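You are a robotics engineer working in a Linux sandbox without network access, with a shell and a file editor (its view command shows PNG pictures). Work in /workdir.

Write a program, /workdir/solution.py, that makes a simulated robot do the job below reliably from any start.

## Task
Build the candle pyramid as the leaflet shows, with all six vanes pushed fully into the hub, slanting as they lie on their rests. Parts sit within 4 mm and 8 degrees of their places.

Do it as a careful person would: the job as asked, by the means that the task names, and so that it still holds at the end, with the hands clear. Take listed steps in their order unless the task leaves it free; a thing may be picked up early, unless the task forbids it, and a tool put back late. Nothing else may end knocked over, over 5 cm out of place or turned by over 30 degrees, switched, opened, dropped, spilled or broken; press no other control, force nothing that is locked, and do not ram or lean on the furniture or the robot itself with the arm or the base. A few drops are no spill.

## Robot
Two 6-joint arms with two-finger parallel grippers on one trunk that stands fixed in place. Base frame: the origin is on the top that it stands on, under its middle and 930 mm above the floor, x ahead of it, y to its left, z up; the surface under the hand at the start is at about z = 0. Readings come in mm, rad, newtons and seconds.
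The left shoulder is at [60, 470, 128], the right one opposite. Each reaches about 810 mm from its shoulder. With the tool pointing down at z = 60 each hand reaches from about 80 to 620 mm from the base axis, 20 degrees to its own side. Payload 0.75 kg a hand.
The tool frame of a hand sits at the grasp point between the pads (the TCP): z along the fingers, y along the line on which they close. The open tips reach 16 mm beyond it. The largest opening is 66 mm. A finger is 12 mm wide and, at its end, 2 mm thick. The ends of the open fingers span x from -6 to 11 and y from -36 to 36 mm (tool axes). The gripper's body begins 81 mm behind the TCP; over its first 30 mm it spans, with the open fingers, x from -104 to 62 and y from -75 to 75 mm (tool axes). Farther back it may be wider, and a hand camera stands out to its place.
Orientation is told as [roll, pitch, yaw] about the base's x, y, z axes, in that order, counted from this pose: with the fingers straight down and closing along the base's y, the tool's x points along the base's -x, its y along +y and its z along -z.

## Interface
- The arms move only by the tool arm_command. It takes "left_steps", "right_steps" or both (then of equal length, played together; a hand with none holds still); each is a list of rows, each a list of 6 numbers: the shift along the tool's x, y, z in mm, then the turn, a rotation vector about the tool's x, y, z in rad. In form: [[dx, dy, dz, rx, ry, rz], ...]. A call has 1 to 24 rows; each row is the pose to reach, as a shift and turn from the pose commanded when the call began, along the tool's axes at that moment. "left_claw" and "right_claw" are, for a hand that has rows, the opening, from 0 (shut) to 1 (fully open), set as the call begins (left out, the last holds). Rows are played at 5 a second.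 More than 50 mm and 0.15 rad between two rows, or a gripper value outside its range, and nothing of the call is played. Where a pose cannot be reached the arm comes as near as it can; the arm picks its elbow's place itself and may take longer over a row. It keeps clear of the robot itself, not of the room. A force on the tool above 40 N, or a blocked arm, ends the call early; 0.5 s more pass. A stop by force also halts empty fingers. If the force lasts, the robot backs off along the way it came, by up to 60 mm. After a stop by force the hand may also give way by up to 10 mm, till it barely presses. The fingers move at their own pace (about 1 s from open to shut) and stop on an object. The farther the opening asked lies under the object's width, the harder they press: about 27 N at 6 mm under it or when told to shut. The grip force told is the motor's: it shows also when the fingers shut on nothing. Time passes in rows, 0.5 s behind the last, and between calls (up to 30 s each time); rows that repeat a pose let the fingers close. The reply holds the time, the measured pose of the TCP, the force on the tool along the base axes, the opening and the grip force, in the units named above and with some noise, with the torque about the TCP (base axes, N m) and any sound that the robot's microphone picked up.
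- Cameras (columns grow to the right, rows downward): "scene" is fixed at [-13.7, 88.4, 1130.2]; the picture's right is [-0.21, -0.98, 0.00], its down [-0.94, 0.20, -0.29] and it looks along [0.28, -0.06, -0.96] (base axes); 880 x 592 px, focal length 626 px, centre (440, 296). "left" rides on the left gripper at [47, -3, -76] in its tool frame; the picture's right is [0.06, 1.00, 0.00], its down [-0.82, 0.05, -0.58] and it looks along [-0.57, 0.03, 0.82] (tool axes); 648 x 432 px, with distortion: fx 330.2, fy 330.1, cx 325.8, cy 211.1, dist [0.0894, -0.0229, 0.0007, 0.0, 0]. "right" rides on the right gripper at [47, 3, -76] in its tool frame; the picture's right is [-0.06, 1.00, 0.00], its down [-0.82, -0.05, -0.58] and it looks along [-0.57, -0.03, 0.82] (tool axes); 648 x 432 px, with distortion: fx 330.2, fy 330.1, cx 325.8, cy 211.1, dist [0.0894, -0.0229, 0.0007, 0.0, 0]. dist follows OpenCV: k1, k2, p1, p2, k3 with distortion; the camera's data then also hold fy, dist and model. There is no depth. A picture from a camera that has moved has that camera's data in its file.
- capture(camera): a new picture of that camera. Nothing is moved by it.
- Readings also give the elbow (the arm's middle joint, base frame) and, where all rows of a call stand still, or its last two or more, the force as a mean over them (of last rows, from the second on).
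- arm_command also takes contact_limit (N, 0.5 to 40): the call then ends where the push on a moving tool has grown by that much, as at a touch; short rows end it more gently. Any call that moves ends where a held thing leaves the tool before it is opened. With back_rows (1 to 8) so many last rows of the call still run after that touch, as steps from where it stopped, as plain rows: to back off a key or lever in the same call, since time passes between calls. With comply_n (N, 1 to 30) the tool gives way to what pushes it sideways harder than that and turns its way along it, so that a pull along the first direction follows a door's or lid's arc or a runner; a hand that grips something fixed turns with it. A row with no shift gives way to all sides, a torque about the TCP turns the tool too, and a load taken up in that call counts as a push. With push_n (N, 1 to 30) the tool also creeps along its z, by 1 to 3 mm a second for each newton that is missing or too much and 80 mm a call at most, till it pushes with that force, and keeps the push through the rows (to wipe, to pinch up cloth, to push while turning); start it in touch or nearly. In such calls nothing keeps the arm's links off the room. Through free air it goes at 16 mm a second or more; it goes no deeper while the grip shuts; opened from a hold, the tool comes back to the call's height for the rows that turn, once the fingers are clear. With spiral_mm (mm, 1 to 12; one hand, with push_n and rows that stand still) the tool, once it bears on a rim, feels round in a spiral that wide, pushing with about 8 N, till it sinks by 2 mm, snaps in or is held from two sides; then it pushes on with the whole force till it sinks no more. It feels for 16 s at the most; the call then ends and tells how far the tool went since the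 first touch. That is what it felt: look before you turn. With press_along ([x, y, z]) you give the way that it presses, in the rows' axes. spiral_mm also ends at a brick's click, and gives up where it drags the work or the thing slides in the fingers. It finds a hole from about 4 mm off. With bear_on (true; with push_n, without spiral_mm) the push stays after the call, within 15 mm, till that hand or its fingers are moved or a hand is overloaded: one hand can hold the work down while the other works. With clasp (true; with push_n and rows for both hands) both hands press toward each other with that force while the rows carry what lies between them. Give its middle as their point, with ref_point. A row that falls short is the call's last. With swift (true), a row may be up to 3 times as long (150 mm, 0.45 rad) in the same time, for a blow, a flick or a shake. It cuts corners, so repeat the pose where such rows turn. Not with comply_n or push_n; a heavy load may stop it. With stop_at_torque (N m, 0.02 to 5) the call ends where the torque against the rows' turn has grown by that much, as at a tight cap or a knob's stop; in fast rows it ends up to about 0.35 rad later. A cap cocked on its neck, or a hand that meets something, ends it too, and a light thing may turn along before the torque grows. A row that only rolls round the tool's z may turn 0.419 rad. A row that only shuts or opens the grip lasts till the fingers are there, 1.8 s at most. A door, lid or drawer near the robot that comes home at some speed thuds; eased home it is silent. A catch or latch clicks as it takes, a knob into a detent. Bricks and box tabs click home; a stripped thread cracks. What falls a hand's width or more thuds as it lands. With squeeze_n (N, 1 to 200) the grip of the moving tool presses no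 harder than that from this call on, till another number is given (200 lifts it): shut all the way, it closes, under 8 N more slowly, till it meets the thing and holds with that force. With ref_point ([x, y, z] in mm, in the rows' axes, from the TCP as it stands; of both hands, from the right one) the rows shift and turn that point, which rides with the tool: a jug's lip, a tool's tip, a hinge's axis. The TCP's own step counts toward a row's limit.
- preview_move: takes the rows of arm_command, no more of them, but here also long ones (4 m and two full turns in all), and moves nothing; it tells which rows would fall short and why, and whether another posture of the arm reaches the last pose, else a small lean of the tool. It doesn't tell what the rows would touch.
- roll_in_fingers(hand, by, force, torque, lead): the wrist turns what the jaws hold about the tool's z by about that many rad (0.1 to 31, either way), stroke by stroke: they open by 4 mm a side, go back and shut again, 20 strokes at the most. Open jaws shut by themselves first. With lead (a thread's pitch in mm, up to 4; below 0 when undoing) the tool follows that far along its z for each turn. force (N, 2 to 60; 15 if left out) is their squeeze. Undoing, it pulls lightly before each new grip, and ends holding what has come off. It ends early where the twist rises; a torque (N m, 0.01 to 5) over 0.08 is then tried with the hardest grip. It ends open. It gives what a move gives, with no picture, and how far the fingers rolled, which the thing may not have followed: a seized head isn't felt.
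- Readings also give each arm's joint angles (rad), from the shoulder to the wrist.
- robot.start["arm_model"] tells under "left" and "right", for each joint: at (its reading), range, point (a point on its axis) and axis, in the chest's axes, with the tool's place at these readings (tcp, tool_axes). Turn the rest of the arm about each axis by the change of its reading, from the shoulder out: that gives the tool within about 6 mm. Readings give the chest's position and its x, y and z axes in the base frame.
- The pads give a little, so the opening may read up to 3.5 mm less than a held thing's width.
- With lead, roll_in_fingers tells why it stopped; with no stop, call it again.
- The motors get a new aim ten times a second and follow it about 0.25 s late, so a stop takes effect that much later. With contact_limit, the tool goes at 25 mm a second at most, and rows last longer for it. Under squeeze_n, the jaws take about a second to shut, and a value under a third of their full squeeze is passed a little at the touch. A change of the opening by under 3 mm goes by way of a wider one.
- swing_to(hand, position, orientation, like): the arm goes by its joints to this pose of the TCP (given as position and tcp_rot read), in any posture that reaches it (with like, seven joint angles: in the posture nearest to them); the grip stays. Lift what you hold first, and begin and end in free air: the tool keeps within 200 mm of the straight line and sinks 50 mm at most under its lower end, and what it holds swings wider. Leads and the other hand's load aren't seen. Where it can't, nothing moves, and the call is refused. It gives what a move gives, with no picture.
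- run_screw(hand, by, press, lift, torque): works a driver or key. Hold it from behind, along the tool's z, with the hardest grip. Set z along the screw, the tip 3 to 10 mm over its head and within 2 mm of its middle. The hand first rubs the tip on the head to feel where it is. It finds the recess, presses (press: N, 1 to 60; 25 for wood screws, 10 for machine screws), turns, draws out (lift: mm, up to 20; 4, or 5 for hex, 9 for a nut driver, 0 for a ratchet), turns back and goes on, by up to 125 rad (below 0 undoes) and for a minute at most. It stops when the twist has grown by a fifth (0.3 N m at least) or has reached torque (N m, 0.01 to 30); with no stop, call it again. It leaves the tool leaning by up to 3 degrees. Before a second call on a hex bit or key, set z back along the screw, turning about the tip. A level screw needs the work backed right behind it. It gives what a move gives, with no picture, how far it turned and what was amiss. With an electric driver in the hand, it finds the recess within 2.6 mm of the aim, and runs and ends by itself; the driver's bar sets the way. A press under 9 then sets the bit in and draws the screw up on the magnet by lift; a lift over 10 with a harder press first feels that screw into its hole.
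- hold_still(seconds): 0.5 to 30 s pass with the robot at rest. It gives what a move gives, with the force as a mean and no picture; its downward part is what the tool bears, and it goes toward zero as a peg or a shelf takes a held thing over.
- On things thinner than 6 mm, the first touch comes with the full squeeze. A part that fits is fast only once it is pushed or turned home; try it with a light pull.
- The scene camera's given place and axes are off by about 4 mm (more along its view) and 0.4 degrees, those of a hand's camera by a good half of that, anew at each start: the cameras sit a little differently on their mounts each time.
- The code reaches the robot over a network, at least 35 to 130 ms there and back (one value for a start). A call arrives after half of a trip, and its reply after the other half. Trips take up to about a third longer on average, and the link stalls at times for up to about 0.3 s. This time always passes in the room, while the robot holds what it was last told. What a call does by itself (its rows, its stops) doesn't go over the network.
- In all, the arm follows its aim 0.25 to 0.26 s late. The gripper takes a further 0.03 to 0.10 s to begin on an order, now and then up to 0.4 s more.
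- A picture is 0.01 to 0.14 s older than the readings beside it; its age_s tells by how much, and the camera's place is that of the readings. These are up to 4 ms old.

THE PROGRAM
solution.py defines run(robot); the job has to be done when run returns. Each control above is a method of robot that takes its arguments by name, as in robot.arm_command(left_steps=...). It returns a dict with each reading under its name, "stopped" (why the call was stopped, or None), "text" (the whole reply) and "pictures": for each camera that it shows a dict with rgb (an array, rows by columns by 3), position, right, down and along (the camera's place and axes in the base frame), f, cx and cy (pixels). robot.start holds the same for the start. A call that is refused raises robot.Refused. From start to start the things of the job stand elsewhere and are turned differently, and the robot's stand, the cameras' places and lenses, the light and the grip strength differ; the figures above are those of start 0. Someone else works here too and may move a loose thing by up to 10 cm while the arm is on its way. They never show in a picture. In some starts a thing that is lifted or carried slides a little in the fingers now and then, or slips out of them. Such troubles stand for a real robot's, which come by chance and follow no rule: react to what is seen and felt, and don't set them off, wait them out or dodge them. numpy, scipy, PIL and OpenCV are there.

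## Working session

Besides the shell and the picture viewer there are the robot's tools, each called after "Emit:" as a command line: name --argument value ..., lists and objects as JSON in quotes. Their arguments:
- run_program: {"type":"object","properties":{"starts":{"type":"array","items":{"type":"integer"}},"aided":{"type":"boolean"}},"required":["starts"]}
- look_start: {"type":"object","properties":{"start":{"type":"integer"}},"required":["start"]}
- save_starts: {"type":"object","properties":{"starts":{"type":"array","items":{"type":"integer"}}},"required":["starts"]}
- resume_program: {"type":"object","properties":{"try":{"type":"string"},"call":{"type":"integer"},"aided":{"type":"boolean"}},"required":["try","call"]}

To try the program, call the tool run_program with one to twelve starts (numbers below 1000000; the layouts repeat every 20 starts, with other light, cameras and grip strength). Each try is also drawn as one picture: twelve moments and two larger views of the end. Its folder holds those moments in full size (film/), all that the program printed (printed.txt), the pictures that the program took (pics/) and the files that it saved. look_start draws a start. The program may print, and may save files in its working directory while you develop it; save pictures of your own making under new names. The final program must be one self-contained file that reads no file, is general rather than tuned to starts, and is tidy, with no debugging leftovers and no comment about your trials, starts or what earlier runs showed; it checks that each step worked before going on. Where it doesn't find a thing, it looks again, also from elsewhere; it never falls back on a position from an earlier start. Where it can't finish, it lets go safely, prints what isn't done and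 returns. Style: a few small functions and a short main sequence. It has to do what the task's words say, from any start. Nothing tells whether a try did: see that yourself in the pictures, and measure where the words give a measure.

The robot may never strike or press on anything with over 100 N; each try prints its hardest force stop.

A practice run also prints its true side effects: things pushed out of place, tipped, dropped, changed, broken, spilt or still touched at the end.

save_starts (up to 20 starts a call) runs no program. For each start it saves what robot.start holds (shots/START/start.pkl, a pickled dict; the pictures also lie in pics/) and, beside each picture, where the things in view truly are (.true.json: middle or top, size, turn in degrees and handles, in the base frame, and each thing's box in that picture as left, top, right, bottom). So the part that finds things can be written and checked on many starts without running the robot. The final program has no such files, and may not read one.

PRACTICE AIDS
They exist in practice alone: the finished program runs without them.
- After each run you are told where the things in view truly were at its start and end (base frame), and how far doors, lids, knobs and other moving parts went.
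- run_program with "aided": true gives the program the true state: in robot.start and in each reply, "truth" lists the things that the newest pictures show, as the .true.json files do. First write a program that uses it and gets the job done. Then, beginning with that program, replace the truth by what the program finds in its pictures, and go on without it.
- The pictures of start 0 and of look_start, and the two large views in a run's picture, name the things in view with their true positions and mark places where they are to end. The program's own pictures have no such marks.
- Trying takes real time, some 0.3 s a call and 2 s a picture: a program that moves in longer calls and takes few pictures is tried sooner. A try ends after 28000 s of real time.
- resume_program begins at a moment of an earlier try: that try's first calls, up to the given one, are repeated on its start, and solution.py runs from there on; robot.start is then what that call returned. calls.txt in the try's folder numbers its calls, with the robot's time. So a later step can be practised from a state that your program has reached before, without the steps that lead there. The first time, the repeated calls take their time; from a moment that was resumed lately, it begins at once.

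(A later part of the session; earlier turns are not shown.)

```bash
cd /workdir && cat src/h_plan.py dev/debug.py dev/state.py dev/replay.py dev/mk.sh dev/brief.sh dev/tools.py dev/fake.py
```

```text
# ---------------------------------------------------------------- planning moves

def strain(q):
    """A cost for joints near their limits, a stretched elbow or a straight wrist; infinite out of reach."""
    near = np.clip(1 - np.minimum(q - LOWEST, HIGHEST - q) / [0.3, 0.3, 0.8, 0.3, 0.5, 0.3], 0, 1)
    return np.where(within_limits(q), np.sum(near ** 2 * [2, 2, 3, 2, 2, 2], -1) + 0.1 * q[..., 3] ** 2, np.inf)


def travel(a, b):
    return np.max(abs(a - b) * [2, 2, 2, 1, 1, 1], -1)


def cheapest(costs, extra, tries=400):
    """The index with the least cost plus extra(index), and that sum; `extra` is slow and never negative."""
    best, least = None, np.inf
    for k in np.argsort(costs)[:tries]:
        if not costs[k] < least - 0.05:
            break
        total = costs[k] + extra(k)
        if total < least:
            best, least = k, total
    return best, least


def gap_at(bench, arm, q, limit=25.0):
    """How near the arm and its load come to anything at these joints."""
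    arm.show(q)
    obstacles = bench.obstacles(arm)
    gap = clearance(arm.bodies[:4] + [b for b in [arm.held] if b], obstacles, limit)
    arm.show()
    return gap


def crowding(bench, arm, poses, width):
    """A cost for how near the hand comes to things at these tool poses; infinite if it cannot be there."""
    fingers, body = 6.0, 25.0
    obstacles = [b for b in bench.things() if b not in (bench.mat, bench.room, arm.held)]
    for q in arm.joints_for(np.array(poses)):
        if not within_limits(q):
            body = 0
            break
        arm.show(q, width)
        fingers = clearance(arm.fingers, obstacles, fingers)
        body = clearance(arm.bodies[2:4], obstacles + [bench.mat, bench.room], body)
        if fingers < 1 or body < 6 or clearance(arm.fingers, [bench.mat, bench.room], 1) < 0.7:
            body = 0
            break
    arm.show()
    return np.inf if body < 6 else 3 * (1 - fingers / 6) ** 2 + 2 * (1 - body / 25) ** 2


def backed(T, distance):
    return T @ pose(-distance * Z)


def exits(arm, q):
    """Joint positions above and behind the tool's pose at q, and with the arm drawn in."""
    T = arm.tool(q)
    poses = [shifted(backed(T, back), up * Z) for back in (0, 50, 110) for up in (0, 45, 100, 170, 250)]
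    found = arm.joints_for(np.array(poses[1:]))
    drawn = [[q[0], *rad(pair), *wrist] for pair in ((-35, 118), (-10, 103), (12, 78))
             for wrist in (q[3:], [0, rad(180 - sum(pair) - 10), q[5]])]
    return [*found[within_limits(found)], *drawn]


def route(bench, arm, goal):
    """Joint positions that lead to the goal joints high and clear of everything, or None."""
    nodes = np.array([arm.q, goal, *exits(arm, arm.q), *exits(arm, goal)])
    ends = np.array([arm.tool(q)[:3, 3] for q in nodes[:2]])
    gaps = np.array([gap_at(bench, arm, q) * 0.6 - 0.5 for q in nodes[:2]])

    def free(q):
        away = arm.tool(q)[:3, 3] - ends
        aside = np.linalg.norm(away[:, :2], axis=1)
        need = min(15, *(gaps + 0.08 * np.linalg.norm(away, axis=1)))
        high = ends[0, 2] + away[0, 2] > min(130, *(ends[:, 2] - 25 + 0.5 * aside))
        return high and gap_at(bench, arm, q, need + 1) > need

    @functools.cache
    def passable(i, j):
        path = subdivide(nodes[i], nodes[j], 22.0)[::-1]
        return all(free(path[k]) for k in np.argsort(np.arange(len(path)) * 0.618034 % 1))

    costs = np.linalg.norm((nodes[:, None] - nodes) * [2, 2, 2, 1, 1, 0.5], axis=2) + 0.1
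    while True:
        before = dijkstra(costs, indices=1, return_predecessors=True)[1]
        legs, i = [], 0
        while before[i] >= 0:
            legs.append((i, before[i]))
            i = before[i]
        blocked = next((leg for leg in legs if not passable(*leg)), None)
        if blocked is None:
            return [q for i, j in legs for q in subdivide(nodes[i], nodes[j], 42.0)] or None
        costs[blocked] = costs[blocked[::-1]] = np.inf


def go(bench, arm, T, make_way=True):
    """Take the tool to a pose by a clear way."""
    goal, other = arm.joints_for(T), bench.other(arm)
    if not within_limits(goal):
        raise Failed(f'the {arm.name} arm cannot reach')
    path = route(bench, arm, goal) if clearance(ghost(arm, T), other.bodies, 30) > 20 or not make_way else None
    if path is None and make_way and not other.held:
        park(bench, other)
        path = route(bench, arm, goal)
    if path is None:
        raise Failed(f'no clear way for the {arm.name} arm')
    if not arm.follow(path, 48.0):
        raise Failed(f'the {arm.name} arm was stopped on its way')


def park(bench, arm):
    go(bench, arm, arm.tool(PARKED), False)


def viewpoint(bench, arm, points, distance, dip, azimuth=None, across=None, avoid=()):
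    """A tool pose from which the hand's camera sees the points, as near as may be to the wished direction."""
    target = np.mean(points, 0)
    options = np.array(list(itertools.product(range(-180, 180, 15), range(10, 90, 10), (1, 1.25, 1.55, 1.9))), float)
    options[:, 2] *= distance
    poses = []
    for turned, down, far in options:
        R = tool_axes(turned, 55 - down)
        poses.append(pose(target - R @ apply(arm.camera.T, far * Z), R))
    q = arm.joints_for(np.array(poses))
    costs = strain(q) + ((options[:, 1] - dip) / 25) ** 2 + 2.5 * (options[:, 2] / distance - 1) + 0.2 * travel(q, arm.q)
    if azimuth is not None:
        costs += 2 - 2 * np.cos(rad(options[:, 0]) - azimuth)
    if across is not None:
        costs += 1.5 * np.cos(rad(options[:, 0]) - across) ** 2

    def hindrance(k):
        arm.show(q[k])
        obstacles = [b for b in bench.things() if b is not bench.other(arm).held] + list(avoid)
        eye, gap = apply(arm.hand.T, arm.camera.T[:3, 3]), clearance(arm.bodies[:4], obstacles, 45)
        arm.show()
        hidden = cast(obstacles, eye, unit(points - eye))[0] < np.linalg.norm(points - eye, axis=1) - 12
        return np.inf if gap < 22 else (1 - gap / 45) + 6 * hidden.mean()

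    best, _ = cheapest(costs, hindrance)
    if best is None:
        raise Failed(f'no place from which the {arm.name} hand can look')
    return poses[best]


def ghost(arm, T, width=None):
    """Copies of the arm's bodies as they would stand at a tool pose."""
    arm.show(arm.joints_for(T), width)
    bodies = [Frame(b.world(), b.shape) for b in arm.bodies]
    arm.show()
    return bodies


class Place:
    """Where a part is to go: its poses on a holder (any will do) and the way in, in the part's axes."""

    def __init__(self, holder, seats, depth, way=-Z, costs=0.0):
        self.holder, self.seats, self.depth, self.way, self.costs = holder, np.array(seats), depth, way, costs

    @property
    def poses(self):
        return self.holder.world() @ self.seats

    def before(self, T, distance):
        """The part's pose when its tip is this far in front of the hole."""
        return T @ pose(-self.way * (self.depth + distance))


def turned_about(T, count):
    return [T @ turn(2 * np.pi * k / count * Z) for k in range(count)]


def choose_place(bench, arm, part, grip, place, start, known):
    """The cheapest of a place's poses for a part held with this grip (the tool's pose on the part)."""
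    def crowded(k):
        T = place.poses[k] @ grip
        key = (T.round(1) + 0.0).tobytes()
        if key not in known:
            high = place.before(place.poses[k], 35) @ grip
            known[key] = crowding(bench, arm, [T, high, backed(T, 45)], part.kind.width + 12)
        return known[key]

    q = arm.joints_for(place.poses @ grip)
    return cheapest(strain(q) + place.costs + 0.4 * travel(q, start), crowded, 24)


def choose_grasp(bench, arm, part, place):
    """The cheapest grasp with which the arm can both take the part and put it in its place."""
    grasps, known = part.kind.grasps, {}
    q = arm.joints_for(part.T @ grasps)
    at_place = (strain(arm.joints_for(place.poses @ grasps[:, None])) + place.costs).min(1)
    costs = strain(q) + part.kind.grasp_costs + at_place + np.where((part.T @ grasps)[:, 2, 2] > -0.35, np.inf, 0)

    def rest(k):
        T = part.T @ grasps[k]
        cost = crowding(bench, arm, [T, backed(T, 25), backed(T, 55), shifted(T, 35 * Z)], part.kind.width + 14)
        if cost < np.inf:
            part.found = False
            cost += choose_place(bench, arm, part, grasps[k], place, q[k], known)[1] - at_place[k]
            part.found = True
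        return cost

    best, cost = cheapest(costs, rest)
    return (None if best is None else grasps[best]), cost

# ---- development hooks
LOG=dict(follow=[],calls=[]); NLOOK=[0]; NCALL=[0]; NOW=[0.]
def fmt(T): return '%s tilt%.1f yaw%.1f'%(T[:3,3].round(1),angle_between(T[:3,2],Z),deg(heading(T[:3,0])))
def desc(T): return 'az%.0f lean%.0f %s'%(deg(heading(T[:3,2])),angle_between(T[:3,2],-Z),'up' if T[2,0]>0 else 'dn')
class Spy:
    def __init__(s,r): s.r=r; s.start=r.start; s.Refused=r.Refused
    def __getattr__(s,n):
        def f(**k):
            NCALL[0]+=1
            r=getattr(s.r,n)(**k)
            if r.get('time'): NOW[0]=r['time']
            extra=[l for l in r['text'].split('\n') if l and not l.startswith(('time','left_','right_','chest','stops so far')) and 'joints allow a turn' not in l] if n!='capture' else []
            if r.get('stopped') or extra: print('  ! call',NCALL[0],n,r.get('stopped'),extra)
            return r
        return f
_look=look
def look(bench,arms,doubts=None,earlier=()):
    t=time.process_time(); before=[a.tool() for a in arms]; P0={p:p.T.copy() for p in doubts or {}}
    NLOOK[0]+=1; pickle.dump(dict(state=get_state(bench),call=NCALL[0],arms=[a.name for a in arms],doubts=[(bench.parts.index(p),r) for p,r in (doubts or {}).items()]),open('K%03d.pkl'%NLOOK[0],'wb'))
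    fit=_look(bench,arms,doubts,earlier)
    s=' look%d c%d t%.0f'%(NLOOK[0],NCALL[0],NOW[0])
    for a,T in zip(arms,before):
        o=offset(T,a.tool()); s+=' %s %.1fmm %.2fd'%(a.name[0],norm(o[:3]),deg(norm(o[3:])))
    s+=' marks %.2f/%d'%fit.support(*bench.landmarks())
    for p,T in P0.items():
        o=offset(T,p.T); s+=' | %s %.2f/%d d%.1f,%.1f %s'%(p.kind.name,*fit.support(p),norm(o[:3]),deg(norm(o[3:])),fmt(p.world()))
    print(s+' cpu%.1f'%(time.process_time()-t))
    ims=[draw(e) for e in fit.edges[:len(arms)]]
    cv2.imwrite('L%03d.jpg'%NLOOK[0],np.hstack(ims)[...,::-1],[1,90])
    return fit
_follow=Arm.follow
def follow(self,path,*a,**k):
    q0=self.q; r=_follow(self,path,*a,**k)
    LOG['follow'].append((self.name,NOW[0],q0,np.array(path),self.aim,self.q,self.way.copy(),0,self.force,self.held.kind.name if self.held else None))
    return r
Arm.follow=follow
_cg=choose_grasp
def choose_grasp(bench,arm,part,place):
    t=time.process_time(); g,c=_cg(bench,arm,part,place)
    print(' grasp',part.kind.name,fmt(part.T),None if g is None else desc(part.T@g),'cost %.1f cpu%.1f'%(c,time.process_time()-t)); return g,c
_grip=Arm.grip
def grip(self,w,**k):
    _grip(self,w,**k)
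    if w==0: print('  gripped',self.width)
Arm.grip=grip
_id=identify
def identify(bench,views,part):
    t=time.process_time(); r=_id(bench,views,part); print(' identify',part.kind.name,r,fmt(part.T),'cpu%.1f'%(time.process_time()-t)); return r
def save_state(bench,tag):
    pickle.dump(get_state(bench),open('S%04d.pkl'%NCALL[0],'wb')); print('== state',tag,'call',NCALL[0],'t%.0f'%NOW[0])
def load_state(bench,f):
    set_state(bench,pickle.load(open(f,'rb'))); NCALL[0]=int(f[-8:-4])
_fp=fit_part
def fit_part(bench,*a,**k):
    save_state(bench,'before '+[x for x in a if isinstance(x,Part)][0].kind.name); return _fp(bench,*a,**k)
_run=run
def run(robot):
    try:
        robot=Spy(robot)
        if not RESUME: return _run(robot)
        robot.start=dict(robot.start,pictures=pickle.load(open('/workdir/shots/0/start.pkl','rb'))['pictures'])
        if 'left_position' not in robot.start: robot.start.update({k:v for k,v in robot.hold_still(seconds=.5).items() if k!='pictures'})
        bench=Bench(robot); load_state(bench,'/workdir/runs/'+RESUME); resumed(bench)
    finally: pickle.dump(LOG,open('log.pkl','wb'))
def resumed(bench): build(bench)
_route=route
def route(bench,arm,goal):
    t=time.process_time(); r=_route(bench,arm,goal); t=time.process_time()-t
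    if t>1.5: print('  route cpu%.1f'%t)
    if r is None:
        print('no route',arm.name,deg(arm.q),deg(goal),[gap_at(bench,arm,q,20) for q in (arm.q,goal)])
    return r
def get_state(bench):
    idx=lambda p: None if p is None else ('hand' if p in [a.hand for a in bench.arms] else bench.parts.index(p))
    return dict(stand=bench.stand.T,scene=bench.scene_error,parts=[dict({k:v for k,v in p.__dict__.items() if k not in ('shape','kind','parent')},parent=idx(p.parent)) for p in bench.parts],
      arms=[dict({k:getattr(a,k) for k in 'error covariance nominal_camera aim way q width'.split()},cam=a.camera.T,held=idx(a.held)) for a in bench.arms])
def set_state(bench,st):
    bench.stand.T=st['stand']; bench.scene_error=st['scene']
    for p,x in zip(bench.parts,st['parts']):
        p.__dict__.update(x); p.parent=bench.parts[x['parent']] if isinstance(x['parent'],int) else None
    for a,d in zip(bench.arms,st['arms']):
        d=dict(d); a.camera.T=d.pop('cam'); h=d.pop('held'); a.__dict__.update(d); a.show()
        if h is not None: a.held=bench.parts[h]; a.held.parent=a.hand
"Replay the saved looks of a run offline."
exec(open('/workdir/dev/dv.py').read())
exec(open('/workdir/dev/state.py').read())
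def picture(run,n,cam):
    p=json.load(open(f'/workdir/runs/{run}/pics/{n:03d}_{cam}.json')); p['rgb']=cv2.imread(f'/workdir/runs/{run}/pics/{n:03d}_{cam}.png')[...,::-1]; return p
class Tape:
    def __init__(s,run,pics): s.start=pickle.load(open('/workdir/shots/0/start.pkl','rb')); s.pics=pics; s.run=run
    def capture(s,camera): return dict(pictures={camera:picture(s.run,s.pics[camera],camera)})
def restore(run,k):
    K=pickle.load(open(f'/workdir/runs/{run}/K{k:03d}.pkl','rb'))
    ns=sorted(int(os.path.basename(f).split('_')[0]) for f in glob.glob(f'/workdir/runs/{run}/pics/*.png'))
    off=K.get('off',0)
    b=Bench(Tape(run,{h:K['call']+1+i+off for i,h in enumerate(K['arms'])})); set_state(b,K['state'])
    return b,[getattr(b,h) for h in K['arms']],{b.parts[i]:r for i,r in K['doubts']}
#!/bin/sh
# mk.sh [resume-state] [extra file]: solution.py with development hooks
cd /workdir; (cat src/[a-y]_*.py dev/tools.py dev/state.py; echo "RESUME='$1'"; cat dev/debug.py $2) > solution.py; python3 -m py_compile solution.py
#!/bin/sh
# brief.sh RUN from to : compact log
sed -e 's/ cpu[0-9.]*//' -e 's/  */ /g' -e 's/\[ /[/g' -e 's/ \]/]/g' -e 's/ [lr] [0-9.]*mm [0-9.]*d//g' /workdir/runs/$1/printed.txt | grep -v -e 'close in' | sed -n "$2,$3p" | cut -c1-190
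import pickle,time,json,glob,os
np.set_printoptions(precision=2,suppress=True,linewidth=170)
BC={s:c for c,ss in {(360,-60):(0,7,18),(310,-10):(1,19),(310,40):(2,3,4,5,8,11,12,16,17),(360,-10):(6,9,10,13),(310,-60):(14,15)}.items() for s in ss}
def draw(e,scale=1,crop=None):
    im=e.view.rgb.astype('u1'); x0=y0=0
    if crop: x0,y0,x1,y1=crop; im=im[y0:y1,x0:x1]
    im=cv2.resize(im,None,fx=scale,fy=scale,interpolation=cv2.INTER_CUBIC)
    px=e.view.project(e.points()); good=(e.weight>.15)&(abs(e.misses())<1.1) if hasattr(e,'found') else np.ones(len(px),bool)
    for p,g_ in zip(px,good):
        q=(p-[x0,y0]+.5)*scale-.5
        if abs(q).max()<1e4: cv2.circle(im,(int(q[0]*16),int(q[1]*16)),14,(0,255,0) if g_ else (0,80,255),-1,cv2.LINE_AA,4)
    return im
def sheet(ims,out,cols=3):
    h=max(i.shape[0] for i in ims); w=max(i.shape[1] for i in ims)
    W=np.zeros((h*((len(ims)+cols-1)//cols),w*cols,3),'u1')
    for k,i in enumerate(ims): W[k//cols*h:k//cols*h+i.shape[0],k%cols*w:k%cols*w+i.shape[1]]=i
    cv2.imwrite(out,W[...,::-1])
def read_pose(r,h): return pose(r[h+'_position'],Rotation.from_euler('xyz',r[h+'_tcp_rot']).as_matrix()@POINTING_DOWN)
"Dry run on a kinematic stand-in with pictures ray-cast from the model (catches coding slips)."
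import sys,os
src=open('/workdir/solution.py').read(); exec(compile(src,'solution.py','exec'))
os.makedirs('/tmp/fake',exist_ok=True)
s=int(sys.argv[1]); st=pickle.load(open(f'/workdir/shots/{s}/start.pkl','rb'))
class Fake:
    class Refused(Exception): pass
    def __init__(f):
        f.start=st; f.b=b=Bench(f); b.stand.T=pose(-np.r_[BC[s],0]); f.t=0
        tr={}
        for c in ('scene','left','right'):
            for t in json.load(open(f'/workdir/shots/{s}/pics/000_{c}.true.json'))['things']: tr[t['name'],tuple(t['centre'])]=t
        for name,ps in (('green turntable',[b.turntable]),('vane hub',[b.hub]),('carol singer',b.singers)):
            for p,t in zip(ps,[t for t in tr.values() if t['name']==name]):
                R=rot(rad(t['yaw'])*Z)@rot(rad(t['tilt'])*Y); p.T=pose(np.array(t['centre'])-np.r_[BC[s],0]-R@(sum(p.kind.shape.bounds)/2),R); p.found=True
        f.cmd={a.name:a.tool_reading(st) for a in b.arms}
        for a in b.arms: a.show()
    def reply(f):
        r=dict(stopped=None,text='',time=f.t)
        for a in f.b.arms:
            T=a.shoulder@links(a.q)[2]; n=a.name
            r.update({n+'_position':T[:3,3],n+'_tcp_rot':Rotation.from_matrix(T[:3,:3]@POINTING_DOWN).as_euler('xyz'),n+'_gripper_width':a.width,n+'_wrist_force':np.zeros(3),n+'_moment':np.zeros(3),n+'_gripper_force':0})
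        return r
    def goto(f,a,T):
        q=joints(inv(a.shoulder)@T); sg,fr=sag_and_friction(a.q); sg,fr=sag_and_friction(q+sg); a.q=np.clip(a.q,q+sg-fr,q+sg+fr); a.show()
    def swing_to(f,hand,position,orientation):
        f.cmd[hand]=pose(position,Rotation.from_euler('xyz',orientation).as_matrix()@POINTING_DOWN); f.goto(getattr(f.b,hand),f.cmd[hand]); f.t+=1.2; return f.reply()
    def hold_still(f,seconds): f.t+=seconds; return f.reply()
    def arm_command(f,**k):
        for a in f.b.arms:
            rows=k.get(a.name+'_steps')
            if not rows: continue
            T0=last=f.cmd[a.name]; assert len(rows)<=24; f.t+=.6+.2*len(rows)
            if a.name+'_claw' in k:
                w=k[a.name+'_claw']*66; f.t+=.6
                if a.held and w>a.width:
                    p=a.held; p.ride(None); a.held=None
                    if norm(p.T[:2,3])<90 and p.kind is not VANE: p.T[2,3]=dict(turntable=24.4,singer=38.8,pillar=21,cross=142,hub=165)[p.kind.name]
                if w==0:
                    p=min([p for p in f.b.parts if p.found],key=lambda p:p.shape.gap(apply(inv(p.world())@a.hand.T,PAD)[None],50)); w=p.kind.width-1.5; a.held=p; p.ride(a.hand)
                a.width=w; a.show()
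            for r in rows:
                T=T0@step(np.array(r)); o=offset(last,T); assert norm(o[:3])<=50 and norm(o[3:])<=.15,o; last=T; f.goto(a,T)
            f.cmd[a.name]=T
        return f.reply()
    def capture(f,camera):
        p=dict(st['pictures'][camera])
        if camera!='scene':
            a=getattr(f.b,camera); T=a.shoulder@links(a.q)[2]@a.nominal_camera
            p.update(position=T[:3,3],right=T[:3,0],down=T[:3,1],along=T[:3,2])
        v=View(p,camera_pose(p),f.b.stand,f.b.bodies()); w,h=v.size
        px=np.mgrid[0:h:2,0:w:2].reshape(2,-1).T[:,::-1]+.5
        out=[v.expect(c) for c in np.array_split(px,8)]
        col=np.vstack([shade(o[1],o[2]) for o in out]).reshape(h//2,w//2,3)
        p['rgb']=cv2.resize(np.clip(col,0,255).astype('u1'),(w,h)); return dict(pictures={camera:p},text='')
os.chdir('/tmp/fake'); run(Fake())
```

```bash
cd /workdir; dev/brief.sh 013_start16 40 130
```

```text
 hover -4 ahead -1.4 aside [-0.23 -0.06 -0.] nudge [0.55 -0.84 0.45] F [1.2 0.5 5.6]
 hover 4 ahead 4.0 aside [-0.04 -0.69 -0.] nudge [0.58 -0.36 0.47] F [1.5 1.4 3.5]
 look22 c87 t133 marks 0.91/627 | singer 0.69/213 d0.1,0.1 [-9.7 -37.2 51.8] tilt0.1 yaw59.0 | turntable 0.64/551 d0.2,0.1 [0.1 -0.3 24.5] tilt0.2 yaw14.2
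 hover -4 ahead -1.3 aside [-0.18 0.48 -0.] nudge [0.71 -0.7 0.47] F [0.6 0.4 6.]
 hover -4 ahead -1.4 aside [0.74 -0.49 0.] nudge [0.19 -0.35 0.47] F [-0.1 0. 6.9]
 hover 4 ahead 4.3 aside [-0.61 0.17 -0.] nudge [0.62 -0.47 0.28] F [1.7 1.1 4.3]
 look23 c92 t141 marks 0.90/627 | singer 0.64/194 d0.2,0.3 [-10.4 -36.1 51.6] tilt0.4 yaw59.1 | turntable 0.62/512 d0.1,1.7 [0.1 -0.3 24.5] tilt0.2 yaw12.6
 hover -4 ahead -1.4 aside [-0.7 1.21 -0.] nudge [1.1 -1.32 0.28] F [0.9 0.4 7.6]
 hover -4 ahead 0.8 aside [0.81 0.09 0.] nudge [0.54 -1.38 0.28] F [0.3 0.5 7.8]
 hover 4 ahead 3.0 aside [-1.98 -0.45 -0.01] nudge [1.93 -1.06 1.] F [0.2 0.8 2.6]
 look24 c97 t149 marks 0.91/644 | singer 0.66/194 d2.2,0.4 [-13. -37.1 48.5] tilt0.2 yaw57.5 | turntable 0.64/544 d0.1,1.9 [0. -0.3 24.5] tilt0.1 yaw14.5
 hover -4 ahead -1.3 aside [2.59 -0.1 0.01] nudge [0.11 -0.99 1.] F [-0.5 -1.1 6.7]
 hover -4 ahead -1.2 aside [0.03 0.25 0.] nudge [0.09 -1.17 1.] F [0.3 -0.5 6.2]
the singer does not go into its hole
 hover 12 ahead 11.4 aside [-1.52 -0.16 -0.] nudge [1.06 0.11 0.42] F [0.6 0.1 3.7]
 look25 c104 t159 marks 0.89/620 | singer 0.68/182 d0.2,0.0 [-11.5 -36.5 59.] tilt0.3 yaw59.7 | turntable 0.72/522 d0.1,0.5 [0.1 -0.2 24.5] tilt0.1 yaw14.0
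 hover 4 ahead 3.8 aside [0.22 1.35 0.] nudge [0.91 -0.83 0.59] F [0.2 0.5 3.2]
 look26 c107 t162 marks 0.88/613 | singer 0.66/178 d0.2,0.2 [-10. -34.8 51.4] tilt0.2 yaw59.3 | turntable 0.71/506 d0.1,3.7 [0. -0.2 24.5] tilt0.1 yaw17.7
 hover -4 ahead -1.2 aside [-0.06 1.45 -0.] nudge [0.95 -1.84 0.59] F [1. 0.6 5.9]
 hover -4 ahead -1.6 aside [-0.47 -0.12 -0.] nudge [1.28 -1.76 0.59] F [0.7 -0.1 6.5]
 hover 4 ahead 4.0 aside [0.57 -1.77 0.] nudge [0.88 -0.52 0.58] F [1.1 0.2 4.3]
 look27 c112 t170 marks 0.87/585 | singer 0.69/174 d0.2,0.2 [-7.2 -38.7 51.7] tilt0.3 yaw62.7 | turntable 0.72/531 d0.1,0.3 [0.1 -0.1 24.5] tilt0.2 yaw17.4
 hover -4 ahead -1.0 aside [0.88 0.5 0.] nudge [0.27 -0.87 0.58] F [1. 0.1 5.8]
 hover -4 ahead -1.7 aside [-0.25 -0.8 -0.] nudge [0.44 -0.32 0.58] F [0.9 0.4 6.2]
 pushed: ahead -1.6 [1.02 1.48 0.] [-1.6 -3.4 11.3] 18.4
 pushed: ahead -1.7 [2.86 3.53 0.01] [-1.7 -2.7 12.7] 18.4
 look28 c118 t179 marks 0.84/559 | singer 0.60/150 d2.2,1.3 [-6.6 -34.3 47.] tilt0.6 yaw62.6 | turntable 0.59/375 d0.3,3.6 [0.4 -0.1 24.4] tilt3.5 yaw18.3
 seen [4.5 0.8 10.33 -0. 0.05 -0.01]
 look29 c124 t185 marks 0.88/692 | singer 0.82/216 d1.6,0.6 [-5.9 -32.5 48.5] tilt0.5 yaw62.6
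 let go [6.51 1. 11.67 0. 0.06 -0.01]
 look30 c125 t185 marks 0.84/395
== state before singer call 125 t185
 look31 c127 t191 marks 0.83/266
 identify singer True [88.4 -212.1 11.4] tilt1.2 yaw0.0
 grasp singer [88.4 -212.1 11.4] tilt1.2 yaw0.0 az-76 lean34 dn cost 0.4
 look32 c129 t195 marks 0.78/484 | singer 0.91/306 d0.6,0.3 [88.4 -211.9 12.] tilt0.9 yaw0.0
 gripped 18.6
 hover 12 ahead 10.5 aside [0.9 0.05 0.03] nudge [-0.65 -0.1 1.02] F [0.1 1.3 3.3]
 look33 c139 t211 marks 0.92/525 | singer 0.72/237 d2.2,0.4 [-25.9 25. 56.9] tilt3.3 yaw90.3 | turntable 0.41/244 d0.7,2.6 [0. -0.5 24.8] tilt1.8 yaw13.5
 hover 4 ahead 5.1 aside [-3.41 1.3 0.02] nudge [1.74 -0.99 0.26] F [0.9 2.4 2.9]
 look34 c142 t215 marks 0.91/501 | singer 0.68/228 d0.1,0.1 [-29.3 27.5 53.7] tilt1.7 yaw88.9 | turntable 0.61/416 d0.5,3.0 [0. -0.2 24.4] tilt0.2 yaw11.1
 hover -4 ahead -1.3 aside [-0.68 1.21 -0.] nudge [2.21 -1.83 0.26] F [0.2 -2. 5.6]
 hover -4 ahead -1.6 aside [-0.06 -0.36 0.] nudge [2.26 -1.58 0.26] F [0.4 1.2 6.8]
 hover 4 ahead 3.9 aside [1.04 -1.37 0.] nudge [1.53 -0.63 0.31] F [0.3 1.3 3.4]
 look35 c147 t223 marks 0.89/494 | singer 0.67/218 d0.1,0.1 [-23.7 27. 51.6] tilt0.1 yaw86.1 | turntable 0.62/412 d0.7,2.1 [-0.3 0.5 24.4] tilt0.1 yaw9.0
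 hover -4 ahead -1.8 aside [-0.23 1.17 -0.] nudge [1.69 -1.44 0.31] F [0.1 4.9 5.8]
 pushed: ahead -2.0 [0.85 2.22 0.] [-0.5 6.1 12.] 18.6
 pushed: ahead -2.0 [1.39 3.07 0.] [-0.7 1.7 11.2] 18.6
 look36 c152 t229 marks 0.87/452 | singer 0.66/210 d0.8,1.6 [-23.2 32.8 45.8] tilt0.7 yaw84.6 | turntable 0.30/183 d1.2,6.3 [-0.5 0.6 23.3] tilt2.3 yaw3.0
 seen [-0.75 1.32 9.67 0.04 -0.04 0.11]
 look37 c158 t234 marks 0.90/625 | singer 0.79/279 d2.4,0.4 [-22.5 32.2 48.2] tilt0.4 yaw84.6
 let go [-1.24 0.51 12.01 0.03 -0.03 0.11]
 look38 c159 t234 marks 0.86/331
== state before singer call 159 t234
 look39 c161 t241 marks 0.68/99
 identify singer True [-80.7 -403.8 0.7] tilt0.3 yaw-0.0
 grasp singer [-80.7 -403.8 0.7] tilt0.3 yaw-0.0 az150 lean45 dn cost 1.3
 look40 c164 t252 marks 0.62/207 | singer 0.88/307 d1.1,0.3 [-80.9 -404.5 -0.2] tilt0.1 yaw-0.0
 gripped 18.5
 hover 12 ahead 11.0 aside [1.88 -0.9 0.07] nudge [-1.33 0.65 0.65] F [0.6 0.3 3.6]
 look41 c174 t268 marks 0.86/378 | singer 0.69/230 d1.4,1.4 [38.4 0.6 57.9] tilt3.7 yaw-44.9 | turntable 0.37/235 d1.3,3.0 [-0.4 0.9 24.6] tilt0.6 yaw2.6
 hover 4 ahead 3.7 aside [0.34 0.09 0.] nudge [-1.57 0.59 0.86] F [0.9 1.7 2.6]
 look42 c177 t272 marks 0.87/369 | singer 0.66/216 d0.1,0.5 [37. 4.1 52.1] tilt0.5 yaw-42.4 | turntable 0.54/356 d0.6,0.7 [-0.3 0.2 24.5] tilt0.1 yaw2.6
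 hover -4 ahead -1.6 aside [-0.07 1.93 0.] nudge [-1.52 -0.75 0.86] F [0.5 -0.7 5.]
 hover -4 ahead -1.6 aside [-0.82 -0.44 0.] nudge [-0.95 -0.45 0.86] F [0.5 0.1 4.6]
 hover 4 ahead 3.4 aside [-0.88 -0.63 0.] nudge [-0.33 -0.01 1.28] F [1.3 1.2 3.5]
 look43 c182 t280 marks 0.83/365 | singer 0.64/206 d0.1,0.1 [36.1 2.4 51.3] tilt0.2 yaw-42.0 | turntable 0.56/361 d0.6,3.2 [0.3 0.1 24.5] tilt0.0 yaw5.8
 hover -4 ahead -1.7 aside [-0.7 0.82 0.] nudge [0.16 -0.58 1.28] F [0.4 -0.3 4.9]
 pushed: ahead -2.2 [-0.35 1.59 0.] [-0.3 0.5 8.2] 18.4
 pushed: ahead -2.1 [0.7 2.62 0.] [2.3 0.5 11.6] 18.4
 look44 c187 t286 marks 0.82/329 | singer 0.62/205 d0.2,0.8 [38.4 8.4 45.8] tilt2.2 yaw-39.4 | turntable 0.24/148 d1.4,10.4 [0.6 -0.7 23.3] tilt2.0 yaw15.9
 seen [1.57 -1.31 9.28 0.06 0.02 -0.18]
 look45 c193 t292 marks 0.73/417 | singer 0.16/54 d2.9,2.6 [37.5 7.6 43.9] tilt2.4 yaw-39.4
 let go [1.14 -2.44 7.29 0.02 0.03 -0.18]
== state before pillar call 193 t292
 grasp pillar [-90. 345. 15.] tilt0.0 yaw0.0 az-165 lean25 dn cost 1.7
 look46 c195 t296 marks 0.86/153 | pillar 0.84/152 d1.8,0.4 [-91.5 344.1 14.9] tilt0.4 yaw-0.0
 gripped 18.1
 hover 12 ahead 8.2 aside [-0.4 -0.32 0.] nudge [0.28 0.23 2.65] F [7.8 -13. 1.8]
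 look47 c205 t317 marks 0.83/522 | pillar 0.65/266 d3.4,1.3 [58.5 -58.2 40.7] tilt1.3 yaw89.8
 hover 4 ahead 7.2 aside [1.41 -0.17 0.] nudge [-0.7 0.35 0.39] F [-0.3 -1.4 3.7]
 look48 c208 t320 marks 0.84/524 | pillar 0.60/251 d0.2,0.1 [61.9 -60.4 39.] tilt0.3 yaw89.8
 hover -4 ahead -3.9 aside [0.05 0.58 0.] nudge [-0.74 -0.06 0.39] F [1. -2.4 3.5]
 pushed: ahead -11.1 [0.46 0.33 0.] [1.5 -2. 5.5] 18.1
 pushed: ahead -11.0 [1.66 -3.8 0.] [4.2 -5.4 10.3] 18.1
 look49 c213 t325 marks 0.82/518 | pillar 0.67/278 d4.9,2.5 [60.4 -59.5 21.2] tilt1.5 yaw90.0
 seen [0.57 -0.32 0.19 0. -0.03 0.]
 look50 c219 t330 marks 0.82/553 | pillar 0.66/276 d0.3,1.5 [60.6 -59.7 21.1] tilt0.1 yaw90.1
 let go [0.37 -0.51 0.09 0. -0. 0.]
== state before pillar call 219 t330
 grasp pillar [-30. 345. 15.] tilt0.0 yaw0.0 az-90 lean25 dn cost 1.1
```

View /workdir/start0/pics/000_scene.png

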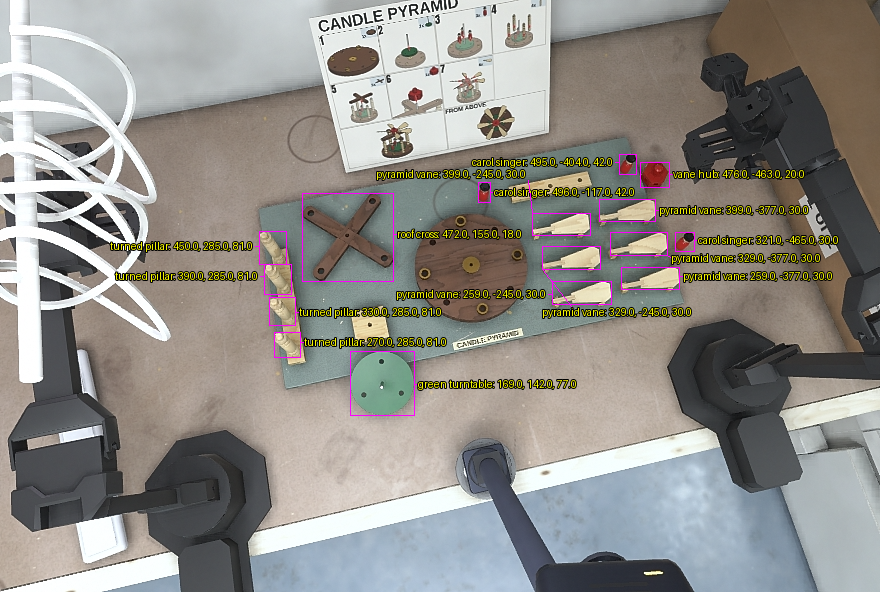

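View /workdir/runs/013_start16/L022.jpg

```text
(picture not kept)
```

```bash
cd /workdir && dev/brief.sh 013_start16 130 260
```

```text
 grasp pillar [-30. 345. 15.] tilt0.0 yaw0.0 az-90 lean25 dn cost 1.1
 look51 c221 t337 marks 0.87/301 | pillar 0.82/220 d0.4,0.3 [-30.1 344.6 14.9] tilt0.3 yaw0.0
 gripped 18.5
 hover 12 ahead 11.3 aside [1.56 0.24 0.] nudge [-1.09 -0.17 0.48] F [0.8 -1.4 3.5]
 look52 c231 t352 marks 0.71/386 | pillar 0.59/267 d0.9,0.5 [62.4 60.3 44.] tilt0.6 yaw-0.1
 hover 4 ahead 4.8 aside [-0.1 -0.38 0.] nudge [-1.03 0.1 -0.08] F [0.2 -1.4 3.2]
 look53 c234 t356 marks 0.74/397 | pillar 0.60/277 d0.0,0.1 [60.3 59.5 36.8] tilt0.3 yaw-0.2
 hover -4 ahead -3.0 aside [-0.46 0.82 0.] nudge [-0.7 -0.47 -0.08] F [1. -1.8 3.9]
 pushed: ahead -10.9 [-0.28 0.07 0.] [1.1 -2. 6.6] 18.5
 pushed: ahead -10.9 [0.32 -1.69 0.] [1.7 -0.6 9.2] 18.5
 look54 c239 t361 marks 0.70/327 | pillar 0.64/285 d2.5,1.9 [60. 60.5 21.3] tilt1.2 yaw0.1
 seen [-0.07 0.43 0.31 0.02 0.01 0.]
 look55 c245 t366 marks 0.76/532 | pillar 0.82/401 d0.8,1.1 [60.2 60.2 21.3] tilt0.1 yaw0.2
 let go [0.07 0.12 0.28 0. -0. 0.]
== state before pillar call 245 t366
 grasp pillar [30. 345. 15.] tilt0.0 yaw0.0 az75 lean35 dn cost 0.7
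 look56 c248 t374 marks 0.85/102 | pillar 0.64/145 d0.5,0.0 [30. 345.4 15.2] tilt0.0 yaw0.0
 gripped 18.1
 hover 12 ahead 13.2 aside [-0.76 -0.77 0.] nudge [0.53 0.54 -0.86] F [0.3 -2. 4.3]
 look57 c258 t392 marks 0.77/415 | pillar 0.66/254 d0.5,0.3 [-60.8 -61.9 45.6] tilt0.7 yaw-104.9
 hover 4 ahead 3.3 aside [-0.04 -0.02 0.] nudge [0.56 0.55 -0.38] F [0.2 -2.2 4.2]
 look58 c261 t395 marks 0.76/394 | pillar 0.70/267 d0.1,0.1 [-59.9 -60.4 35.] tilt0.4 yaw-104.8
 hover -4 ahead -3.8 aside [-0.31 -0.4 0.] nudge [0.77 0.83 -0.38] F [0.3 -2.3 3.9]
 pushed: ahead -10.9 [-0.43 -0.64 0.] [-0.6 0.2 6.7] 18.1
 pushed: ahead -10.9 [1.1 -2.05 0.] [-0.9 -0.8 9.4] 18.1
 look59 c266 t401 marks 0.76/369 | pillar 0.65/252 d2.1,1.6 [-60.4 -60.6 21.] tilt1.1 yaw-105.0
 seen [0.54 -0.11 -0.04 -0.02 0.01 -0.]
 look60 c272 t406 marks 0.80/462 | pillar 0.74/341 d0.8,0.8 [-60. -60.6 21.] tilt0.2 yaw-105.0
 let go [0.45 0.18 -0.05 -0. 0. 0.]
== state before pillar call 272 t406
 grasp pillar [90. 345. 15.] tilt0.0 yaw0.0 az60 lean25 dn cost 0.6
 look61 c274 t412 marks 0.74/74 | pillar 0.54/124 d0.7,1.0 [89.5 344.5 14.7] tilt1.0 yaw-0.0
 gripped 18.5
 hover 12 ahead 11.8 aside [-1.36 0.22 0.] nudge [0.95 -0.15 0.14] F [-0.7 -1.4 3.9]
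 look62 c284 t428 marks 0.90/665 | pillar 0.57/257 d1.5,1.2 [-61.1 58.7 43.9] tilt1.2 yaw-105.0
 hover 4 ahead 4.7 aside [-0.03 0.15 0.] nudge [0.97 -0.26 -0.32] F [-0.1 -1.8 4.2]
 look63 c287 t431 marks 0.92/669 | pillar 0.62/274 d0.1,0.1 [-60.1 59.9 36.4] tilt0.3 yaw-104.9
 hover -4 ahead -4.7 aside [0.97 -0.9 0.] nudge [0.29 0.37 -0.32] F [0.4 -1.4 4.3]
 pushed: ahead -11.9 [0.83 -0.76 0.] [-0.5 -0.8 7.1] 18.5
 pushed: ahead -12.1 [2.29 -2.52 0.] [0.3 -2.2 10.] 18.5
 look64 c292 t437 marks 0.91/669 | pillar 0.60/244 d3.0,2.3 [-59.8 59.8 20.6] tilt1.3 yaw-105.0
 seen [0.22 0.37 -0.39 -0.02 0.01 0.]
 look65 c298 t442 marks 0.88/715 | pillar 0.68/339 d0.8,1.3 [-59.9 59.7 21.] tilt0.2 yaw-105.0
 let go [0.31 0.3 0.02 0. 0. -0.]
== state before cross call 298 t442
 grasp cross [112. 215. 12.] tilt0.0 yaw45.0 az-135 lean35 dn cost 0.8
 look66 c300 t448 marks 0.72/129 | cross 0.85/424 d0.5,0.3 [111.6 214.8 12.1] tilt0.3 yaw45.1
 gripped 25.2
 hover 12 ahead 13.2 aside [5.58 3.92 0.] nudge [-3.9 -2.74 -0.87] F [8.1 -6.8 2.4]
 look67 c310 t466 marks 0.79/331 | cross 0.76/537 d1.1,2.3 [6.9 3.1 195.3] tilt2.1 yaw47.0
 hover 4 ahead 1.9 aside [-2.14 -1.32 0.] nudge [-2.4 -1.82 0.58] F [10.6 -11.5 1.3]
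 look68 c313 t469 marks 0.82/297 | cross 0.78/582 d0.3,0.4 [-2.5 -1.4 183.7] tilt0.5 yaw44.8
 hover -4 ahead -0.7 aside [-1.52 -1.89 0.] nudge [-1.34 -0.5 0.58] F [10. -9. 6.6]
 hover -4 ahead -4.5 aside [0.47 -0.76 0.] nudge [-1.67 0.03 0.58] F [8. -9. 2.1]
 pushed: ahead -39.5 [0.82 -0.27 0.] [2. -2.3 6.6] 25.0
 pushed: ahead -39.5 [0. -1.32 0.] [6.5 -6.1 8.6] 25.0
 look69 c319 t480 marks 0.79/251 | cross 0.78/618 d0.7,1.3 [-0.1 -1. 142.1] tilt0.2 yaw44.3
 seen [-0.72 -0.65 0.09 0. -0. -0.01]
 look70 c325 t485 marks 0.86/341 | cross 0.83/814 d0.5,0.4 [0. -0.3 142.3] tilt0.3 yaw44.6
 let go [-0.23 -0.23 0.26 0. -0. -0.01]
== state before hub call 325 t485
 look71 c327 t490 marks 0.64/229
 identify hub False [74.7 -422.5 0.] tilt0.0 yaw40.0
 look72 c329 t494 marks 0.81/251
 identify hub True [74.6 -424.7 -0.9] tilt0.8 yaw40.7
 grasp hub [74.6 -424.7 -0.9] tilt0.8 yaw40.7 az-94 lean26 dn cost 1.8
 look73 c331 t501 marks 0.72/481 | hub 0.94/463 d0.3,1.2 [74.8 -424.4 -0.8] tilt0.5 yaw40.7
 gripped 14.3
 hover 12 ahead 8.7 aside [-0.5 0.63 0.] nudge [0.35 -0.44 2.32] F [7.5 15.8 5.]
 look74 c341 t519 marks 0.77/292 | hub 0.95/363 d2.4,1.0 [-0.1 1.4 187.5] tilt1.0 yaw-179.5
 hover 4 ahead 3.8 aside [-0.55 0.26 0.] nudge [0.73 -0.62 2.45] F [6.7 15.1 5.8]
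 look75 c344 t522 marks 0.78/289 | hub 0.96/370 d0.0,0.1 [-0.2 0.9 184.9] tilt0.7 yaw-179.8
 hover -4 ahead -3.6 aside [0.35 0.01 0.] nudge [0.49 -0.63 2.45] F [7.6 14.5 5.3]
 pushed: ahead -14.9 [0.23 -0.02 0.] [5.9 13.5 4.7] 14.3
 pushed: ahead -14.9 [0.58 -0.09 0.] [2.9 4.6 5.] 14.3
 look76 c349 t528 marks 0.81/267 | hub 0.81/302 d0.2,0.4 [0.9 0.9 166.] tilt0.8 yaw-179.7
 seen [-0.9 -0.9 1.03 -0.01 0. 0.01]
 look77 c355 t534 marks 0.73/275 | hub 0.91/345 d0.9,0.7 [0.4 -0.4 166.] tilt0.9 yaw-179.6
 let go [-0.37 0.43 0.96 -0.01 -0.01 0.01]
== state before vane call 355 t534
 grasp vane [-100. -262. 30.] tilt0.0 yaw-90.0 az90 lean20 dn cost 2.4
 look78 c357 t537 marks 0.74/262 | vane 0.86/107 d1.1,0.8 [-100.4 -262.1 29.] tilt0.6 yaw-90.6
 gripped 6.9
 hover 12 ahead 13.6 aside [1.01 -0.57 -1.18] nudge [-0.17 1.35 0.83] F [-6.2 -9.3 -3.2]
 look79 c367 t552 marks 0.78/348 | vane 0.78/214 d2.2,0.9 [-16.7 -32.2 176.2] tilt0.7 yaw-119.2 | hub 0.87/213 d0.5,0.7 [0.1 -0.1 166.2] tilt0.8 yaw179.8
 hover 4 ahead 3.1 aside [0.73 -0.42 0.56] nudge [-0.98 1.12 0.44] F [-5. -9.6 -3.2]
 look80 c370 t556 marks 0.77/321 | vane 0.76/209 d0.2,0.1 [-11.5 -21.5 177.6] tilt1.1 yaw-120.3 | hub 0.88/191 d0.1,0.2 [0.2 -0.1 166.1] tilt0.9 yaw179.6
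 hover -4 ahead -4.4 aside [-0.46 0.27 -0.02] nudge [-0.66 0.93 0.45] F [-5.5 -10. -3.7]
 pushed: ahead -14.9 [0.15 -0.07 1.82] [-5.9 -10.7 -1.6] 6.9
 pushed: ahead -18.7 [-0.17 0.14 3.49] [-6.5 -13.1 -1.4] 6.9
 look81 c375 t562 marks 0.71/264 | vane 0.67/140 d0.2,0.1 [-0.8 -1.7 179.6] tilt1.1 yaw-120.5 | hub 0.18/34 d0.4,2.2 [0.1 -0.1 166.4] tilt1.0 yaw177.4
 seen [-6.07 -0.13 2.16 -0. -0. 0.04]
 ! call 378 arm_command None ['heard: thud']
 look82 c381 t567 marks 0.74/306 | vane 0.11/26 d3.7,2.7 [1.3 -3.8 183.1] tilt1.7 yaw-122.3
 let go [-5.39 2.72 5.7 -0. 0.03 0.01]
== state before vane call 381 t567
 grasp vane [-30. -262. 30.] tilt0.0 yaw-90.0 az90 lean25 dn cost 2.4
 look83 c383 t572 marks 0.85/334 | vane 0.92/116 d0.6,0.7 [-30.3 -262.1 29.5] tilt0.6 yaw-90.5
 gripped 6.7
 hover 12 ahead 13.0 aside [0.09 0.06 -1.07] nudge [-0.39 0.59 0.75] F [-8.7 -10.9 -4.8]
 look84 c393 t587 marks 0.86/367 | vane 0.61/132 d2.0,1.4 [16.9 -31.4 176.] tilt0.4 yaw-62.3 | hub 0.84/200 d0.5,1.8 [0.2 0.3 166.2] tilt1.1 yaw179.2
 hover 4 ahead 3.8 aside [0.1 0.05 0.16] nudge [-0.39 0.42 0.64] F [-9.8 -12.4 -4.8]
 look85 c396 t590 marks 0.88/361 | vane 0.67/143 d0.2,0.2 [12.5 -20.9 177.] tilt1.4 yaw-60.9 | hub 0.89/195 d0.1,0.2 [0.2 0.4 166.2] tilt1.1 yaw179.3
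 hover -4 ahead -3.4 aside [-0.05 -0.03 0.43] nudge [-0.35 0.44 0.34] F [-9.6 -12. -4.9]
 pushed: ahead -14.5 [0.53 0.29 0.59] [-8.4 -11.8 -5.1] 6.7
 pushed: ahead -18.4 [0.91 0.5 1.09] [-5.2 -7.6 -3.] 6.7
 look86 c401 t596 marks 0.87/322 | vane 0.46/75 d0.5,0.6 [2.4 -0.6 178.4] tilt1.7 yaw-60.6 | hub 0.20/44 d0.1,2.2 [0.2 0.3 166.1] tilt1.6 yaw-178.7
the vane was not seen in the fingers
 hover 12 ahead 13.0 aside [-0.27 -0.17 0.47] nudge [-0.16 0.69 -0.32] F [-9.4 -11.7 -4.2]
 look87 c406 t605 marks 0.46/217 | vane 0.79/159 d1.0,3.1 [18.1 -27.3 178.] tilt3.4 yaw-59.2 | hub 0.17/33 d0.7,0.7 [0.1 -0.3 166.5] tilt1.2 yaw-179.2
 hover 4 ahead 5.8 aside [1.48 0.88 0.11] nudge [-1.85 1.16 -0.4] F [-9.6 -12.6 -5.]
 look88 c409 t608 marks 0.46/217 | vane 0.79/150 d0.2,0.1 [15.5 -21.7 177.5] tilt1.3 yaw-59.1 | hub 0.23/42 d0.7,4.2 [-0.3 -0.6 166.1] tilt1.1 yaw-175.0
 hover -4 ahead -1.2 aside [-0.13 -0.08 -1.27] nudge [-1.75 1.22 0.49] F [-8.8 -14. -4.8]
 hover -4 ahead -1.8 aside [1.2 0.83 0.86] nudge [-2.59 0.64 -0.11] F [-9. -13.8 -5.2]
 pushed: ahead -6.3 [3.28 2.26 2.23] [-4.5 -13.9 -2.1] 6.7
 pushed: ahead -9.3 [5.42 3.75 3.05] [-2.5 -9.2 -0.4] 6.7
 look89 c415 t618 marks 0.48/216 | vane 0.73/105 d0.6,0.5 [11.8 -5.6 178.8] tilt0.5 yaw-56.3 | hub 0.12/19 d0.2,5.8 [-0.1 -0.5 166.] tilt1.1 yaw179.2
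 seen [2.09 7.66 2.06 0.01 -0.01 0.08]
 look90 c421 t624 marks 0.52/289 | vane 0.27/55 d5.0,1.2 [14.6 -2.8 182.6] tilt1.4 yaw-55.9
 let go [1.04 11.46 5.9 -0. 0. 0.09]
== state before vane call 421 t624
 grasp vane [40. -262. 30.] tilt0.0 yaw-90.0 az90 lean25 dn cost 2.7
 look91 c423 t628 marks 0.58/244 | vane 0.91/114 d0.8,0.7 [39.8 -261.6 29.4] tilt0.6 yaw-90.5
 gripped 6.8
 hover 12 ahead 12.2 aside [0.01 1.08 -0.06] nudge [0.11 -0.76 0.04] F [-4.6 -15.1 -4.4]
 look92 c433 t647 marks 0.52/206 | vane 0.77/219 d1.5,1.0 [-35.3 1.4 177.2] tilt0.9 yaw-179.9 | hub 0.42/112 d0.8,8.4 [0.3 -0.8 166.7] tilt0.2 yaw-172.4
 hover 4 ahead 4.2 aside [0.21 -1.59 -0.22] nudge [0.12 0.38 0.19] F [-3.6 -13.7 -3.6]
 look93 c436 t651 marks 0.54/219 | vane 0.75/204 d0.4,0.9 [-25.8 -5.7 177.5] tilt1.1 yaw-172.8 | hub 0.33/73 d0.6,0.2 [-0. -1. 167.1] tilt0.2 yaw-172.3
 hover -4 ahead -2.5 aside [-0.14 1.04 -0.7] nudge [0.22 -0.35 0.69] F [-5.3 -13.5 -4.6]
 pushed: ahead -12.7 [-0.18 1.34 0.12] [-4.8 -13. -4.5] 7.0
 pushed: ahead -15.3 [-0.24 1.77 0.48] [-4.4 -9.8 -1.1] 7.0
```

```bash
cd /workdir && cat dev/mont.py; python3 -c "
import cv2,numpy as np
ims=[cv2.imread('runs/013_start16/L%03d.jpg'%k) for k in (80,81,82)]
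cv2.imwrite('/tmp/a.png',np.vstack(ims))"
```

```text
import sys,glob
from PIL import Image, ImageDraw
def mont(files,out,cols=3,scale=1.0):
    ims=[Image.open(f).convert('RGB') for f in files]
    w=int(max(i.width for i in ims)*scale); h=int(max(i.height for i in ims)*scale)
    rows=(len(ims)+cols-1)//cols
    W=Image.new('RGB',(w*cols,h*rows))
    for k,(i,f) in enumerate(zip(ims,files)):
        i=i.resize((int(i.width*scale),int(i.height*scale)),Image.LANCZOS)
        ImageDraw.Draw(i).text((3,3),f.split('/')[-1],fill=(255,255,0))
        W.paste(i,((k%cols)*w,(k//cols)*h))
    W.save(out)
if __name__=='__main__':
    mont(sys.argv[4:],sys.argv[1],int(sys.argv[2]),float(sys.argv[3]))
```

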